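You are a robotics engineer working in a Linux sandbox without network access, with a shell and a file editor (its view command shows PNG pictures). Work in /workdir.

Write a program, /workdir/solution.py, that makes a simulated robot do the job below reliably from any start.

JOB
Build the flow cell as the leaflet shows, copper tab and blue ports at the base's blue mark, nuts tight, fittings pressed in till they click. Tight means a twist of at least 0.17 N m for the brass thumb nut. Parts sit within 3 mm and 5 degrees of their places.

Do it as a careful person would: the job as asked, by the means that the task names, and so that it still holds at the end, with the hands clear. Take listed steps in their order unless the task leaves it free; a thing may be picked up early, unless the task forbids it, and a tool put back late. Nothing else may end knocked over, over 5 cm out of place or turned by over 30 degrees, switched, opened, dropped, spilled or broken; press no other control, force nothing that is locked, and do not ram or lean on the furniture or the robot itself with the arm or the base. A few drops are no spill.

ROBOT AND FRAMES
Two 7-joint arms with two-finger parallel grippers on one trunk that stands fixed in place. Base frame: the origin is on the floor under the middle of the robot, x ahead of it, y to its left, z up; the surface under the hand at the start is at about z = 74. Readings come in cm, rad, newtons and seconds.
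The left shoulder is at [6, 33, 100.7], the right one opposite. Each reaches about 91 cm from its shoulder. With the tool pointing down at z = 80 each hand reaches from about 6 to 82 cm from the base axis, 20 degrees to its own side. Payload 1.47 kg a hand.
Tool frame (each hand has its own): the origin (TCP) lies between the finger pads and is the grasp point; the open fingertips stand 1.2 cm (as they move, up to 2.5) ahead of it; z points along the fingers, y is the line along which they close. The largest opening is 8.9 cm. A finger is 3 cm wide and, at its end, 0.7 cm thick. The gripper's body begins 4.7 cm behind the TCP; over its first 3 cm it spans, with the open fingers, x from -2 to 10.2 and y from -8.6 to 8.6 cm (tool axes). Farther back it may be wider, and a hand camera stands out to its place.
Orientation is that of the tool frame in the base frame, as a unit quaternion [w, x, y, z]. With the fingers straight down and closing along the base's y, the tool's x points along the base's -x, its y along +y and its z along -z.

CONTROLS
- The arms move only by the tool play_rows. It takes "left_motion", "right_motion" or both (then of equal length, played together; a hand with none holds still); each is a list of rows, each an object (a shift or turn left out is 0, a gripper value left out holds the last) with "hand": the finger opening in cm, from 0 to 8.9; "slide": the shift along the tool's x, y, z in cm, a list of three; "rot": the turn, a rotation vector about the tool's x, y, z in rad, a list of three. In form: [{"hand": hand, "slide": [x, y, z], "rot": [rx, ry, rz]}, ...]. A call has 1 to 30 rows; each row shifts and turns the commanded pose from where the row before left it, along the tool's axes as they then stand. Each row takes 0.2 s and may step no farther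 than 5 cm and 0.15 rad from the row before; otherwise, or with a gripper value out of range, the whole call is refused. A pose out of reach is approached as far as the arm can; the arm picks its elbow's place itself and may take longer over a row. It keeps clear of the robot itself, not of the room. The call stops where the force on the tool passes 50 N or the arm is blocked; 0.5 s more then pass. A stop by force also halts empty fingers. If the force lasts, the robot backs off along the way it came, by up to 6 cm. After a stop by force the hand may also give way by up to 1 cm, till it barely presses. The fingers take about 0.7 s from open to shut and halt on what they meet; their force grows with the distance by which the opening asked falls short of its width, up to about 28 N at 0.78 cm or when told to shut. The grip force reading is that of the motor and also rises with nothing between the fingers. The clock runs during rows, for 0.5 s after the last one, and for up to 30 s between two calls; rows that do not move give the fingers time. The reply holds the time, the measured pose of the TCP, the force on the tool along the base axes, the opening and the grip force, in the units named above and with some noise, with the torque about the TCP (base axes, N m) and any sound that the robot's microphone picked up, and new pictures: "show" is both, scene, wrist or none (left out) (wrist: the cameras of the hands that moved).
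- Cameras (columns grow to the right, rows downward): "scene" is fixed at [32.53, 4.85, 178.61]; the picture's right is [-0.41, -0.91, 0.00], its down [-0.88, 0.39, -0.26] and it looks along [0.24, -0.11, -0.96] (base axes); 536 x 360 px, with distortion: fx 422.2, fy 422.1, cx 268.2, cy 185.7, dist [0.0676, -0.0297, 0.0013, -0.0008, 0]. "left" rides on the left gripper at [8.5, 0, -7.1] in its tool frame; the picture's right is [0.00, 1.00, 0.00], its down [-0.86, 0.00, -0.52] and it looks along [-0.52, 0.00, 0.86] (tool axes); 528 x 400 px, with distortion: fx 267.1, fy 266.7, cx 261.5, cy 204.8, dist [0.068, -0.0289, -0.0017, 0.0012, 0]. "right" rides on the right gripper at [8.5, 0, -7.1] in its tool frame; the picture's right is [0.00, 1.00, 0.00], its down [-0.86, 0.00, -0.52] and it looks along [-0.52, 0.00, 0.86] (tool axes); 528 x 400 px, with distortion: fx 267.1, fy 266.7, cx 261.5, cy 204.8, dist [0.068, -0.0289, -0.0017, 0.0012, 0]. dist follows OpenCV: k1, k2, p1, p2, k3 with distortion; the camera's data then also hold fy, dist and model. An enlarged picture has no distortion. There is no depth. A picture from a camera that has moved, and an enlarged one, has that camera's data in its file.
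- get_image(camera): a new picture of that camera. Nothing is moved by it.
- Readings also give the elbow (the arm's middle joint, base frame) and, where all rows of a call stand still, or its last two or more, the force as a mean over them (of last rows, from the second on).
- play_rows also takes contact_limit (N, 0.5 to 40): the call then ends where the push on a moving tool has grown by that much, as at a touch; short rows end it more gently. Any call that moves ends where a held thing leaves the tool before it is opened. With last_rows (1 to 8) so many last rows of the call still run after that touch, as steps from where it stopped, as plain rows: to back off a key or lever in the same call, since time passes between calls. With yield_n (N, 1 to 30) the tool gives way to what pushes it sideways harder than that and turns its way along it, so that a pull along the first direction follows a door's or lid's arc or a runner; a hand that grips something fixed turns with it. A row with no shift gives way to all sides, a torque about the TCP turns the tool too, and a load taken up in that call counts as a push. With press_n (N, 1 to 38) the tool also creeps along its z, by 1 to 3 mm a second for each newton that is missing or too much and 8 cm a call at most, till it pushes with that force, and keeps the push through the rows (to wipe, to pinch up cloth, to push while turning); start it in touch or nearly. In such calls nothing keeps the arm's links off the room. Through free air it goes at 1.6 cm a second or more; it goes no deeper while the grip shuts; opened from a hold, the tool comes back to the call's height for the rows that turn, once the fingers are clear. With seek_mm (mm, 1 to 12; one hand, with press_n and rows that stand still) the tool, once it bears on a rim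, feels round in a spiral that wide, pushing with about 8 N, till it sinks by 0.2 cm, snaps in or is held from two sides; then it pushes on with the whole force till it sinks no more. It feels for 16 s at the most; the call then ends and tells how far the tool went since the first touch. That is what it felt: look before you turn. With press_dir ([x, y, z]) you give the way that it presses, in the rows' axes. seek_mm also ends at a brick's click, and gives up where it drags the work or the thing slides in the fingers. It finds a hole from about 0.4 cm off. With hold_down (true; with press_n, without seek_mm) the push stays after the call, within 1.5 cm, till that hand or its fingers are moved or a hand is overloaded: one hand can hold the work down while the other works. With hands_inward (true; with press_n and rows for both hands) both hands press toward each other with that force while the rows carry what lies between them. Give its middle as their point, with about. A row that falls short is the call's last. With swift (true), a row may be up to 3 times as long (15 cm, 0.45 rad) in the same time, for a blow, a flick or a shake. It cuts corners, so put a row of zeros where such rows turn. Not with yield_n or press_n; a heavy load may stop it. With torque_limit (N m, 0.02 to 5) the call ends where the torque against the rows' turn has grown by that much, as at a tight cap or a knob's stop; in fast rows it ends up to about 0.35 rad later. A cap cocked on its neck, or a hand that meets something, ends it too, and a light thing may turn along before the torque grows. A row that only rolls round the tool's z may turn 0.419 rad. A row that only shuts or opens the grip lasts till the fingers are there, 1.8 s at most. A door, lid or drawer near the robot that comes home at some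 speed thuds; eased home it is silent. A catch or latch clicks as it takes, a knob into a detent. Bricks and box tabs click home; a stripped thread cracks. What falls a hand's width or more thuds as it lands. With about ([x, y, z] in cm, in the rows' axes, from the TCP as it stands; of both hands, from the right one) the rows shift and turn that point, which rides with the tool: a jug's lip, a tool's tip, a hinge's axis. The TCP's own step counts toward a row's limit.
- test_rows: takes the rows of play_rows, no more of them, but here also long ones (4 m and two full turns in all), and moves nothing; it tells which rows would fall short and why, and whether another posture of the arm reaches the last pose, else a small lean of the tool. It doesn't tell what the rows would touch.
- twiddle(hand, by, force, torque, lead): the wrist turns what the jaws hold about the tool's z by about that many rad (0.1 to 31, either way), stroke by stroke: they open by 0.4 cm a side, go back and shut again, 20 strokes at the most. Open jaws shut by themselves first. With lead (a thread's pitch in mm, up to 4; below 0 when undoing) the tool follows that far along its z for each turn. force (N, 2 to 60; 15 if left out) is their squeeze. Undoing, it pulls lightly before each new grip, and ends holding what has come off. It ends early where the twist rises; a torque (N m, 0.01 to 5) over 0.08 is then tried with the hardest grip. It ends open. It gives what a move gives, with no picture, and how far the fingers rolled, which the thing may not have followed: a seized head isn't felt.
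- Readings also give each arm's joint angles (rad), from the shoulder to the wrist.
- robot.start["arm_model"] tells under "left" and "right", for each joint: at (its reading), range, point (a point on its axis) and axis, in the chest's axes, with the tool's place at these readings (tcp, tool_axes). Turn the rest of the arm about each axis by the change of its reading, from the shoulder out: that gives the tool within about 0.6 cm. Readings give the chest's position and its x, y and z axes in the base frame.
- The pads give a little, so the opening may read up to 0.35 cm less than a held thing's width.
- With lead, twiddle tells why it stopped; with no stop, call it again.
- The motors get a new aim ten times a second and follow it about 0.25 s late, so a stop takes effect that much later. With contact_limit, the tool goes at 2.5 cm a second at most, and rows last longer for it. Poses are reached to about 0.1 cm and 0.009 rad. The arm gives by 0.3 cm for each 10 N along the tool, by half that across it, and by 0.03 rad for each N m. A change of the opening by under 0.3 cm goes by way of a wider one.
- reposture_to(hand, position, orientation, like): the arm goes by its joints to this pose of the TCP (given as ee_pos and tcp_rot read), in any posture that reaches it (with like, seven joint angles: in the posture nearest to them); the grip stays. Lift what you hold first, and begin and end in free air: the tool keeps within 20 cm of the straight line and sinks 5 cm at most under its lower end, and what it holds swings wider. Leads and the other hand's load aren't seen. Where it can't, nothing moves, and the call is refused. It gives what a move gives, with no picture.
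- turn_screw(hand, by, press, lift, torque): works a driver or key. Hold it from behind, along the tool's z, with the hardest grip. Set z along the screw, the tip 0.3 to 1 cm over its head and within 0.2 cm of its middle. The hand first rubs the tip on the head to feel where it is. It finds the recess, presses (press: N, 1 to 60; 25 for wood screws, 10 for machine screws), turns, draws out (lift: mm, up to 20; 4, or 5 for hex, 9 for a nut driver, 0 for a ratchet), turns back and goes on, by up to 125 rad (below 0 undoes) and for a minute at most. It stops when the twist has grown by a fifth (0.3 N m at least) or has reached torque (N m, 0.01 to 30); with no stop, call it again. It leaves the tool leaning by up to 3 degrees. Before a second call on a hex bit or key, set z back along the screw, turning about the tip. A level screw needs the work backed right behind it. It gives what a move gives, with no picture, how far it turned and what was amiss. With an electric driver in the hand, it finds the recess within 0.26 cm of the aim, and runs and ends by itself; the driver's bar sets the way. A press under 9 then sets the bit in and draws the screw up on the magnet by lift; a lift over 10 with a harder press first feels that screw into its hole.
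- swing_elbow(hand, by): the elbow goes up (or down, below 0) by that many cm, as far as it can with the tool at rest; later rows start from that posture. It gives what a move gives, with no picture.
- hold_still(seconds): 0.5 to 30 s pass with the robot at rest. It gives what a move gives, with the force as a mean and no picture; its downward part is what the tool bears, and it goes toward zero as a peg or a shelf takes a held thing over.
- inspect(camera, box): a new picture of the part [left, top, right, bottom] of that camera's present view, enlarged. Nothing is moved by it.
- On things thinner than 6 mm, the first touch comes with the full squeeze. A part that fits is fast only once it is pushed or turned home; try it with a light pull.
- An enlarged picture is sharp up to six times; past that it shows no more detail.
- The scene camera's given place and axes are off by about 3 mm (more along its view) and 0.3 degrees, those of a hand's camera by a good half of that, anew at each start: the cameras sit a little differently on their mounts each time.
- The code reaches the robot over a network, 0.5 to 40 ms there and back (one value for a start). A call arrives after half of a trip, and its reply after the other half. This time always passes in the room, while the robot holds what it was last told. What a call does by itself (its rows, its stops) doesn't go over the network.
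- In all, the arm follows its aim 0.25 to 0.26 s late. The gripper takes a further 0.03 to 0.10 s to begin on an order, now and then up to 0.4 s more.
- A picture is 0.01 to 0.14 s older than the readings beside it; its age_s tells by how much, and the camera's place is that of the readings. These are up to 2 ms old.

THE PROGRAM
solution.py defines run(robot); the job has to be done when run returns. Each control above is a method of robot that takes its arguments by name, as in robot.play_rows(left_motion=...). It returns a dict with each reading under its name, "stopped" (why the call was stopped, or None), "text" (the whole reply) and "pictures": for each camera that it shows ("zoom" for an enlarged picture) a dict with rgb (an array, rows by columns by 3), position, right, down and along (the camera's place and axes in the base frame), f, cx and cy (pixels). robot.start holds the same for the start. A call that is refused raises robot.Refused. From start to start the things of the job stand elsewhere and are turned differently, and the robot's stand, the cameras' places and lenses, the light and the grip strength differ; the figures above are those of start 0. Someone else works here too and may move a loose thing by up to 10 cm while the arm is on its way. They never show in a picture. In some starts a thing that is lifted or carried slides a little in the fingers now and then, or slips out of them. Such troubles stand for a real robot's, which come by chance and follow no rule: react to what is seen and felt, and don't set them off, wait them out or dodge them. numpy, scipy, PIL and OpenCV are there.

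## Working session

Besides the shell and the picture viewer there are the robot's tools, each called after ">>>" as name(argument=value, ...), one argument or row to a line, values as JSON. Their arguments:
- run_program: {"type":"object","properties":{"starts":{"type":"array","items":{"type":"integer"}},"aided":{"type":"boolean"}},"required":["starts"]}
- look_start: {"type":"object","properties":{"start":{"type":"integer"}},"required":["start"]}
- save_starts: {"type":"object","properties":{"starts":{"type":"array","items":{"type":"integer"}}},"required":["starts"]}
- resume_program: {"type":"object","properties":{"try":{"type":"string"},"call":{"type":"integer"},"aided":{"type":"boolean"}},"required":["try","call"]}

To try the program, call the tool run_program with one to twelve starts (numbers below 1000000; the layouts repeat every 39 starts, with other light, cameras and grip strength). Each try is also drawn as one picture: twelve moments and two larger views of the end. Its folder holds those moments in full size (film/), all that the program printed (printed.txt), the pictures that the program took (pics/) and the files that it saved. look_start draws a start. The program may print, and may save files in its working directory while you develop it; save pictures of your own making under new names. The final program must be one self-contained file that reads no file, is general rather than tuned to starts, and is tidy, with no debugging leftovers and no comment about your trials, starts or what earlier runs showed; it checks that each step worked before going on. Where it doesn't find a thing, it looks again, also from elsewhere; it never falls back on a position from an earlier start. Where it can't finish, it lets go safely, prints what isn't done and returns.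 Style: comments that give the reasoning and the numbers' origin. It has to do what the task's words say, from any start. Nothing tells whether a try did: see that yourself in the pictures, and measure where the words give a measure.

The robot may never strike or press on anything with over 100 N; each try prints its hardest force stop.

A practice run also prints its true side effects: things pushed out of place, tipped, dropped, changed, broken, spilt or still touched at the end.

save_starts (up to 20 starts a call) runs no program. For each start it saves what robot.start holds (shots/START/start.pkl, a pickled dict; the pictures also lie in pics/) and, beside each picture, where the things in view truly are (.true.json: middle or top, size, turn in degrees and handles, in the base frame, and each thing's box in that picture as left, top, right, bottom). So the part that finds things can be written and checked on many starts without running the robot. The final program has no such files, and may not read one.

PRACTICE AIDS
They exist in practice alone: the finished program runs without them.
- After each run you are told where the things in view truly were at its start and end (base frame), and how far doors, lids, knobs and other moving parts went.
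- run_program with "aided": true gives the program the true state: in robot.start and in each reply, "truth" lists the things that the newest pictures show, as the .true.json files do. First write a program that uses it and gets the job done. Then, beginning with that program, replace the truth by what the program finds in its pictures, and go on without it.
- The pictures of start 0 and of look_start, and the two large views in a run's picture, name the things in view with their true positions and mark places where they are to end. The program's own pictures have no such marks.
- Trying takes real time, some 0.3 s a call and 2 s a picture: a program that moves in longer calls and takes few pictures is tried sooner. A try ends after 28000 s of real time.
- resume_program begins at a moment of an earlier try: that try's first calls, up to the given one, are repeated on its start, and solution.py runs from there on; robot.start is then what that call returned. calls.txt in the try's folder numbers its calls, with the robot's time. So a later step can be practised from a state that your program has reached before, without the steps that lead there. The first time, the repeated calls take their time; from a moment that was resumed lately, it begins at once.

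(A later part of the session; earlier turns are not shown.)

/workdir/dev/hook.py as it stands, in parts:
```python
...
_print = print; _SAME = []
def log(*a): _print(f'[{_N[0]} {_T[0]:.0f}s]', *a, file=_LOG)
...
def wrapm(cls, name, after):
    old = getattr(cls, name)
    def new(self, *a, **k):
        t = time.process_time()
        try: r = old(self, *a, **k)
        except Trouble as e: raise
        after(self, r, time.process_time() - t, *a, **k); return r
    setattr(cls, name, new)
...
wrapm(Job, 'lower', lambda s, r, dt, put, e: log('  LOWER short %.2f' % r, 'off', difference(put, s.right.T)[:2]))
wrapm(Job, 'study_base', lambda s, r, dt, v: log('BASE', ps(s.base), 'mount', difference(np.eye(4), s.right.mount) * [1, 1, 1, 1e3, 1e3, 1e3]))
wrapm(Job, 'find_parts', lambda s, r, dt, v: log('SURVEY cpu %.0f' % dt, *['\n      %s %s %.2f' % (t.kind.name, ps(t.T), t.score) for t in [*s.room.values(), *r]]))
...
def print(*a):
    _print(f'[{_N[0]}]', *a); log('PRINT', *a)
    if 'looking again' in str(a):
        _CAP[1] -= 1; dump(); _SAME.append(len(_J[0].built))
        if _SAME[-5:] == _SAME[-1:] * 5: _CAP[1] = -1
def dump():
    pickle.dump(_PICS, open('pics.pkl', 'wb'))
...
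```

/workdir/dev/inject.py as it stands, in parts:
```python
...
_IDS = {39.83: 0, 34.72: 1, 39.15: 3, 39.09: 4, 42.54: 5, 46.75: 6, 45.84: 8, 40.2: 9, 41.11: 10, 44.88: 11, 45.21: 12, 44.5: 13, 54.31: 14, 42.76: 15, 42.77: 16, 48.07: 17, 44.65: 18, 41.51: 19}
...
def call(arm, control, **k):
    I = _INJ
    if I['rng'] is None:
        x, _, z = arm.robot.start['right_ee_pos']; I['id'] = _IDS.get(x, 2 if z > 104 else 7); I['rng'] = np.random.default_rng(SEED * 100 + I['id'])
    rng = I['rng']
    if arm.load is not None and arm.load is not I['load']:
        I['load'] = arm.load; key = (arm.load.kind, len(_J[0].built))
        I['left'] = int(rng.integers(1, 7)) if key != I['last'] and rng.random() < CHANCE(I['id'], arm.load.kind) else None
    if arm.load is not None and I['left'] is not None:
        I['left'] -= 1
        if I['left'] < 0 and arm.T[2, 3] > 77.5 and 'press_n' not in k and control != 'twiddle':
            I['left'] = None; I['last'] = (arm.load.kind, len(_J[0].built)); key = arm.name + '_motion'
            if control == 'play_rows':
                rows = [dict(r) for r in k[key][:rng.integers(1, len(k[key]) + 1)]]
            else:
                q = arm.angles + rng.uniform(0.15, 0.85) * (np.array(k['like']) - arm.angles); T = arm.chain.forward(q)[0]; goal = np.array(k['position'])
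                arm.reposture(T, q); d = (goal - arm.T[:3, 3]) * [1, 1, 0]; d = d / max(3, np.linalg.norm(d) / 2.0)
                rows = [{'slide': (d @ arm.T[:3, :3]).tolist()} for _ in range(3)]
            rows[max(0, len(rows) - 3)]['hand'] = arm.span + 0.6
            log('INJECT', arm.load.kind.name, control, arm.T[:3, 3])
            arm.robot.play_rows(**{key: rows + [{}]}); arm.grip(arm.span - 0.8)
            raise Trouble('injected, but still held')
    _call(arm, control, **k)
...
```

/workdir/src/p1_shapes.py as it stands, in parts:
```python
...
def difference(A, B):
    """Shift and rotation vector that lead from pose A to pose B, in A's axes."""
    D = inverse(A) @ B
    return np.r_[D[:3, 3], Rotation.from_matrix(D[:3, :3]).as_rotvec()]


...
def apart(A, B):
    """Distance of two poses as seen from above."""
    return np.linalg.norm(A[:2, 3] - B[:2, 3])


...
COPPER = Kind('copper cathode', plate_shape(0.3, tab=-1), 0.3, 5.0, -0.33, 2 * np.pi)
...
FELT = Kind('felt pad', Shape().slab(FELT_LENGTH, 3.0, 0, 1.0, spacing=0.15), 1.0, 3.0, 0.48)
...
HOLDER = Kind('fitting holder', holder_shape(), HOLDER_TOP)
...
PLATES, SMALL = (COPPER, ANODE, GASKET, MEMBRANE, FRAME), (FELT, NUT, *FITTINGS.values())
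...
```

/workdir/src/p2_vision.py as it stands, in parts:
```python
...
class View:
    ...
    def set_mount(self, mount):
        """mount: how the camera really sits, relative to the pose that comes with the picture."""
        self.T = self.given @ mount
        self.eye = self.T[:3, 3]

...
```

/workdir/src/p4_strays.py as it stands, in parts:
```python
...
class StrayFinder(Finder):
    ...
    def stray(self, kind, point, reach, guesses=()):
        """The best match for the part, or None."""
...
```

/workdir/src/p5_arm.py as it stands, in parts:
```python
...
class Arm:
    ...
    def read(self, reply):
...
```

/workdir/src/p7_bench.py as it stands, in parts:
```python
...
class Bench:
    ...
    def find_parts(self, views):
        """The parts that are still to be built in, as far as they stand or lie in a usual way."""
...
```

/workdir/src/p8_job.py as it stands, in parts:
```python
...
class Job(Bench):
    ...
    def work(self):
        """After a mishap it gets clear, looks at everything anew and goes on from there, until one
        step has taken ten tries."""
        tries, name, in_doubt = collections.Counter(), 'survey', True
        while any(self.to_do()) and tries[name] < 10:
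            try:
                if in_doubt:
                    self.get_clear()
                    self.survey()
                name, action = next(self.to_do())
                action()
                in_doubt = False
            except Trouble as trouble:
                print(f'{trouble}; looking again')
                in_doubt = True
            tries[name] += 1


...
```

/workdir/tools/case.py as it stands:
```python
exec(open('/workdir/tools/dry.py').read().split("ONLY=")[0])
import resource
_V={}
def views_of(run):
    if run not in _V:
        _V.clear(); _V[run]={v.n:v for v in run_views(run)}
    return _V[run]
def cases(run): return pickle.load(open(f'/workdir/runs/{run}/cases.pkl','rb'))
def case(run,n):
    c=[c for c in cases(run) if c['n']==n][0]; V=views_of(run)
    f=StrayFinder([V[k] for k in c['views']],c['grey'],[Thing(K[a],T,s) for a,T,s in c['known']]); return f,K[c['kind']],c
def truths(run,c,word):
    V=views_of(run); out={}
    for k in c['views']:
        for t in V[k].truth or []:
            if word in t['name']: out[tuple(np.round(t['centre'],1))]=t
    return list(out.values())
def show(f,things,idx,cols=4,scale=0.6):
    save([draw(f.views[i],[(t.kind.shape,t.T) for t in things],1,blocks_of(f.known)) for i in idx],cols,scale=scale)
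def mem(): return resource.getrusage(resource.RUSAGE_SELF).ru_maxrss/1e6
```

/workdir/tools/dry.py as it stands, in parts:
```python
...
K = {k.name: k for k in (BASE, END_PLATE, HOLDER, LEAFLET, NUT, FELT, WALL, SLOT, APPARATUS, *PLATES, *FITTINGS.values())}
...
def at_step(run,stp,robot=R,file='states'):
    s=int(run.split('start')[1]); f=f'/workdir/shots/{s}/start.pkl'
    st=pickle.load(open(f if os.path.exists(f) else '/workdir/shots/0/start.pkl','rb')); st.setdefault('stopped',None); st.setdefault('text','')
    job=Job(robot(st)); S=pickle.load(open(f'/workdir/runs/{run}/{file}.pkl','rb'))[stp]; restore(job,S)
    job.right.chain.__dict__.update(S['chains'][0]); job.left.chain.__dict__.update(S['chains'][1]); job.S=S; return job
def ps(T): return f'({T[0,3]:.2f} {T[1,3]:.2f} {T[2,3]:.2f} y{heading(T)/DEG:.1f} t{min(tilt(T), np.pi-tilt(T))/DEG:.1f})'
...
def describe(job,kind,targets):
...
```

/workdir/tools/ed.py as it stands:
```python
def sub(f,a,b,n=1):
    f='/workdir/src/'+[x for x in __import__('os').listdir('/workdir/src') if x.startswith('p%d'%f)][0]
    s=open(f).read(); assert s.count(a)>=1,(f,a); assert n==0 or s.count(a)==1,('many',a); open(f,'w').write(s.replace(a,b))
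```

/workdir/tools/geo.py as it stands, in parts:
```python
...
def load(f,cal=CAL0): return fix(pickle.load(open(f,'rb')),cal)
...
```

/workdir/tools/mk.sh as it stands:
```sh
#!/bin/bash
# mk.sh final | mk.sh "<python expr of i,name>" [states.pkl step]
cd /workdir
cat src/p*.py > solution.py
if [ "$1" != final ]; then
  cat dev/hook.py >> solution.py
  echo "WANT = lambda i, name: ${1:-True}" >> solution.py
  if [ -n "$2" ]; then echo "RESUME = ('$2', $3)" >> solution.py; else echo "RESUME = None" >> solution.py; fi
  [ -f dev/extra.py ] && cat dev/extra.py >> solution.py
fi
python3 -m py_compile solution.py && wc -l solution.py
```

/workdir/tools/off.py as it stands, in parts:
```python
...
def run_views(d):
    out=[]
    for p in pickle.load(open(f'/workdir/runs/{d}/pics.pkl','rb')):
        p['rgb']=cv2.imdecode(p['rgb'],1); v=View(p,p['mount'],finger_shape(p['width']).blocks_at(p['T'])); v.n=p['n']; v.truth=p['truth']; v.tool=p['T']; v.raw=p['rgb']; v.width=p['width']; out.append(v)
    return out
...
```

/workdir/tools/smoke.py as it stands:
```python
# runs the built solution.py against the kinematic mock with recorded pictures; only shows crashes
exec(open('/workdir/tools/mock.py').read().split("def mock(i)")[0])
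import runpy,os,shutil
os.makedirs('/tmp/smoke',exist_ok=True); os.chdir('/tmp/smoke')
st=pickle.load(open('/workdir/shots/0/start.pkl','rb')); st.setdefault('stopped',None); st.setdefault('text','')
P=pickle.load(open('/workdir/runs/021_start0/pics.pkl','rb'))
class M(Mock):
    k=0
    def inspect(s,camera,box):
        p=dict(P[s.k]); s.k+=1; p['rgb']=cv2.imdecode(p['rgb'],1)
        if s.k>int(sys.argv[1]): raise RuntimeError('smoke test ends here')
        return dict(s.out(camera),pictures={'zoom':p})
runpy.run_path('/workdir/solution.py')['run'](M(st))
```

```bash
cd /workdir && sed -i 's/split("ONLY=")\[0\])/split("if __name__")[0])/' tools/case.py && cat > /tmp/t.py <<'EOF'
exec(open('/workdir/tools/case.py').read())
job=at_step('025_start12',554,file='choices'); t=time.time()
print(describe(job,K[job.S['kind']],job.S['targets']), time.time()-t)
ch=pickle.load(open('/workdir/runs/025_start7/choices.pkl','rb')); print(list(ch))
f,kind,c=case('025_start7',cases('025_start7')[0]['n']); th=f.stray(kind,c['point'],c['reach'],c['guesses']); print(kind.name, th and ps(th.T))
job=at_step('025_start7',list(ch)[0],file='choices'); t=time.time()
cu=[t for t in job.loose if t.kind is COPPER][0]; cu.T=th.T; cu.fallen=True; t=time.time()
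print(describe(job,K[job.S['kind']],job.S['targets']), time.time()-t)
EOF
python3 /tmp/t.py; (python3 tools/dry.py 024_start0 024_start1 024_start11 024_start12 024_start15 024_start16 > /tmp/d1.txt &  python3 tools/dry.py 024_start18 024_start19 024_start5 024_start6 024_start8 024_start9 > /tmp/d2.txt; wait); cat /tmp/d1.txt /tmp/d2.txt
```

```text
 R35odd2.5>half R55>bench 26.08331060409546
[27, 100, 128, 156]
copper cathode (54.64 -13.25 78.51 y-144.3 t90.0)
 R0odd0.3>half 5.343964099884033
024_start0 35s  7gask: p8 | 8flow: p8 | 9gask: L0>rail | 10tita: L0>rail | 17red : R32>bench
024_start1 93s  3felt: R35odd4.0>bench | 7gask: L0>rail | 8flow: p8 | 9gask: R24>rail | 10tita: L0>rail | 16red : p4 | 17red : R16>bench | 18blue: p4 | 19blue: R16>half R55>bench
024_start11 72s  nudge 1.7/0>69.5 | 6memb: p4 | 7gask: L0>rail | 8flow: L0>rail | 9gask: L0>rail | 10tita: L0>rail | 14thum: p8 | 16red : p4 | 17red : R55>bench | 19blue: R8>half R55>bench
024_start12 101s  8flow: p4 | 9gask: p8 | 10tita: L0>rail | 15thum: R16>bench | 16red : R16>bench | 17red : R32>bench | 18blue: p8 | 19blue: R32>half R55>bench
024_start15 49s  1copp: L0>bench | 3felt: R16>bench | 6memb: L0>rail | 7gask: L0>rail | 8flow: R24>rail | 9gask: L8>rail | 10tita: L8>rail | 14thum: p8 | 17red : R16>bench | 19blue: p4
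024_start16 28s  8flow: p4 | 9gask: R16>rail | 10tita: L0>rail | 15thum: p4
024_start18 56s  1copp: p4 | 6memb: L0>rail | 7gask: L0>rail | 8flow: R24>rail | 9gask: L16>rail | 10tita: L45>rail | 14thum: p8 | 15thum: R24>bench | 17red : p8
024_start19 43s  7gask: L0>rail | 9gask: L0>rail | 10tita: L0>rail | 17red : R16>bench
024_start5 48s  7gask: L0>rail | 9gask: L0>rail | 10tita: L0>rail | 17red : R24>bench | 18blue: p4 | 19blue: R24>bench
024_start6 47s  nudge 4.5/-24>69.2 | 3felt: R24>bench | 6memb: p4 | 7gask: L0>rail | 8flow: R16>rail | 9gask: L0>rail | 10tita: L0>rail | 16red : p4 | 19blue: p4
024_start8 44s  nudge 2.1/0>69.4 | 3felt: R16>bench | 7gask: L0>rail | 9gask: L0>rail | 10tita: L0>rail | 17red : R16>bench
024_start9 70s  1copp: p8 | 6memb: L0>rail | 7gask: L0>rail | 8flow: R24>rail | 9gask: L0>rail | 10tita: L12odd7.4>rail | 17red : p4 | 19blue: R55>bench
```

```bash
cd /workdir && cat > /tmp/t.py <<'EOF'
exec(open('/workdir/tools/case.py').read())
for run in sys.argv[1:]:
    S=pickle.load(open(f'/workdir/runs/{run}/states.pkl','rb')); k=min(S); job=at_step(run,k); old=job.loose; n=job.S['n']
    V=[v for v in run_views(run) if v.n<=n]
    V=[v for v in V if v.eye[2]>115 and v.T[2,2]<-0.9][:6]
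    for v in V: v.set_mount(job.right.mount)
    job.slots=[]; job.loose=[]; job.room.pop(HOLDER,None); t=time.time()
    new=job.find_parts(V)
    bad=[(t.kind.name,ps(t.T)) for t in old if not any(u.kind is t.kind and apart(u.T,t.T)<0.3 for u in new)]
    print(run,len(V),len(old),len(new),bad,'min score %.2f'%min(t.score for t in new),'%.0fs'%(time.time()-t),flush=True)
EOF
(python3 /tmp/t.py 025_start{0,2,3,4,5,6} 024_start{1,15,16} > /tmp/d1.txt 2>&1 & python3 /tmp/t.py 025_start{7,8,9,10,11,12} 024_start{18,19} > /tmp/d2.txt 2>&1; wait); cat /tmp/d1.txt /tmp/d2.txt
```

```text
025_start0 6 19 19 [] min score 0.63 37s
025_start2 6 19 19 [] min score 0.59 34s
025_start3 6 19 19 [] min score 0.45 34s
025_start4 6 19 19 [] min score 0.68 35s
025_start5 6 19 19 [] min score 0.50 35s
025_start6 6 19 19 [] min score 0.69 41s
024_start1 6 19 19 [] min score 0.63 35s
024_start15 6 19 19 [] min score 0.71 36s
024_start16 6 19 19 [] min score 0.68 28s
025_start7 6 19 19 [] min score 0.73 43s
025_start8 6 19 19 [] min score 0.73 35s
025_start9 6 19 19 [] min score 0.72 37s
025_start10 6 19 19 [] min score 0.74 38s
025_start11 6 19 19 [] min score 0.47 35s
025_start12 6 19 19 [] min score 0.70 29s
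024_start18 6 19 19 [] min score 0.72 37s
024_start19 6 19 19 [] min score 0.65 34s
```

```bash
cd /workdir && cat > /tmp/e.py <<'EOF'
exec(open('/workdir/tools/ed.py').read())
sub(8,"""            except Trouble as trouble:
                print(f'{trouble}; looking again')""","""            except Exception as trouble:  # whatever it is, the hands must not stay in the work
                print(f'{trouble}; looking again')""")
s=open('/workdir/dev/hook.py').read()
s=s.replace("wrapm(Job, 'study_base'","wrapm(Job, 'feel_in', lambda s, r, dt, put, e: log('  FEEL', r, s.right.load and s.right.load.kind.name, 'off', difference(put, s.right.T)[:3]))\nwrapm(Job, 'study_base'")
s=s.replace("        _CAP[1] -= 1; dump()","        if not isinstance(__import__('sys').exc_info()[1], Trouble): log(traceback.format_exc()); _print('UNEXPECTED')\n        _CAP[1] -= 1; dump()")
open('/workdir/dev/hook.py','w').write(s)
s=open('/workdir/dev/inject.py').read()
s=s.replace("I['id'] = _IDS.get(x, 2 if z > 104 else 7); I['rng'] = np.random.default_rng(SEED * 100 + I['id'])","I['id'] = round(x * 100); I['rng'] = np.random.default_rng(SEED * 10000 + I['id']); log('CLASS', I['id'] % 3)")
open('/workdir/dev/inject.py','w').write(s)
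EOF
python3 /tmp/e.py; cat > dev/head.py <<'EOF'
SEED = 2
def CHANCE(i, kind):
    if i % 3 == 1: return 0.25 if not kind.colour else 0.0
    if i % 3 == 2: return 0.0 if kind in PLATES or kind is FELT else 0.4
    return 0.0
_CAP[:] = [3300, 14]
EOF
cat dev/head.py dev/inject.py > dev/extra.py; tools/mk.sh "True" && python3 tools/smoke.py 16 2>&1 | tail -5
```

```text
2372 solution.py
    if _T[0] > _CAP[0] or _CAP[1] < 0: raise KeyboardInterrupt('dev cap')
                                       ^^^^^^^^^^^^^^^^^^^^^^^^^^^^^^^^^^
KeyboardInterrupt: dev cap

[60] sim 0 s, real 33 s, cpu 48 s
```

```bash
cd /workdir && sed -i "s/raise RuntimeError('smoke/raise KeyboardInterrupt('smoke/" tools/smoke.py && python3 tools/smoke.py 16 2>&1 | tail -4; grep -vE "^\[[0-9]+ [0-9]+s\]     " /tmp/smoke/log.txt | head -40 | cut -c1-160
```

```text
                             ^^^^^^^^^^^^^^^^^^^^^^^^^^^^^^^^^^^^^^^^^^^^^^^
KeyboardInterrupt: smoke test ends here

[57] sim 0 s, real 34 s, cpu 49 s
[0 0s] CLASS 2
[27 0s] BASE (58.38 -12.06 74.00 y15.1 t0.0) mount [-0.08  0.06 -0.21 -1.3  -2.28  0.4 ]
[27 0s] SURVEY cpu 37 
      wall (58.00 -54.60 74.20 y0.0 t0.0) 1.00 
      leaflet (79.71 -11.36 74.23 y-1.1 t0.2) 0.59 
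      apparatus (75.92 27.51 74.00 y-0.5 t0.0) 0.77 
      fitting holder (71.08 -29.31 74.00 y90.2 t0.0) 0.81 
      end plate (37.87 -22.16 74.00 y92.4 t0.0) 0.81 
      flow frame (48.91 0.93 75.50 y3.3 t0.0) 0.91 
      membrane (58.83 9.53 75.50 y3.3 t0.0) 0.90 
      copper cathode (47.98 16.92 75.50 y3.3 t0.0) 0.87 
      flow frame (69.70 2.15 75.50 y3.3 t0.0) 0.81 
      gasket (48.44 8.94 75.50 y3.3 t0.0) 0.80 
      gasket (58.34 17.54 75.50 y3.4 t0.0) 0.77 
      gasket (59.29 1.53 75.50 y3.3 t0.0) 0.76 
      titanium anode (68.76 18.13 75.50 y3.6 t0.0) 0.73 
      gasket (69.22 10.15 75.50 y3.4 t0.0) 0.72 
      felt pad (49.25 -41.25 74.00 y97.4 t0.0) 0.81 
      thumb nut (64.09 -25.22 74.00 y0.0 t0.0) 0.79 
      thumb nut (55.71 -39.12 74.00 y0.0 t0.0) 0.79 
      thumb nut (53.44 -22.29 74.00 y0.0 t0.0) 0.76 
      thumb nut (45.60 -13.10 74.00 y0.0 t0.0) 0.63 
      red fitting (86.49 -37.12 74.00 y0.0 t0.0) 0.83 
      red fitting (65.43 -41.83 74.00 y0.0 t0.0) 0.75 
      blue fitting (72.03 -9.02 74.00 y0.0 t0.0) 0.75 
      blue fitting (71.10 -31.54 74.70 y0.0 t0.0) 0.68
[27 0s] STEP 1 part 1 (copper cathode)
[27 0s] CHOOSE copper cathode (47.98 16.92 75.50 y3.3 t0.0)  right (47.98 16.92 77.45 y3.3 t0.0) w5.0  direct cpu 0.2
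[30 0s]   measure copper cathode (47.96 16.86 75.50 y3.4 t0.0) d [-0.02 -0.06  0.    0.    0.    0.11] score 0.76
[38 0s]   measure copper cathode (58.37 -12.07 84.20 y14.8 t0.3) d [-0.01 -0.01 -0.   -0.03  0.28 -0.23] score 0.83
[38 0s]   measure copper cathode (58.36 -12.07 84.19 y14.8 t0.4) d [-0.02 -0.01 -0.01 -0.03  0.39 -0.23] score 0.83
[38 0s]   measure base (58.44 -12.01 74.00 y15.1 t0.0) d [0.07 0.03 0.   0.   0.   0.03] score 0.70
[42 0s]   LOWER short -0.35 off [-0.  0.]
[46 0s]   measure copper cathode (58.52 -12.05 84.04 y15.1 t0.1) d [ 0.07 -0.06 -0.16 -0.01 -0.11  0.01] score 0.25
[46 0s]   measure copper cathode (58.44 -12.06 83.92 y-164.9 t1.7) d [ -0.01  -0.05  -0.28  -2.68  -0.01 179.02] score 0.26
[46 0s] PRINT the copper cathode does not sit in the fingers as it should; looking again
[49 0s]   measure copper cathode (36.00 -40.00 88.05 y-0.0 t0.0) d [ 0.  0.  0. -0.  0. -0.] score 0.00
[49 0s]   measure copper cathode (36.00 -40.00 88.05 y-0.0 t0.0) d [ 0.  0.  0. -0.  0. -0.] score 0.00
[55 0s]   SETDOWN (36.00 -40.00 74.00 y0.0 t0.0) fallen
[57 0s] Traceback (most recent call last):
```

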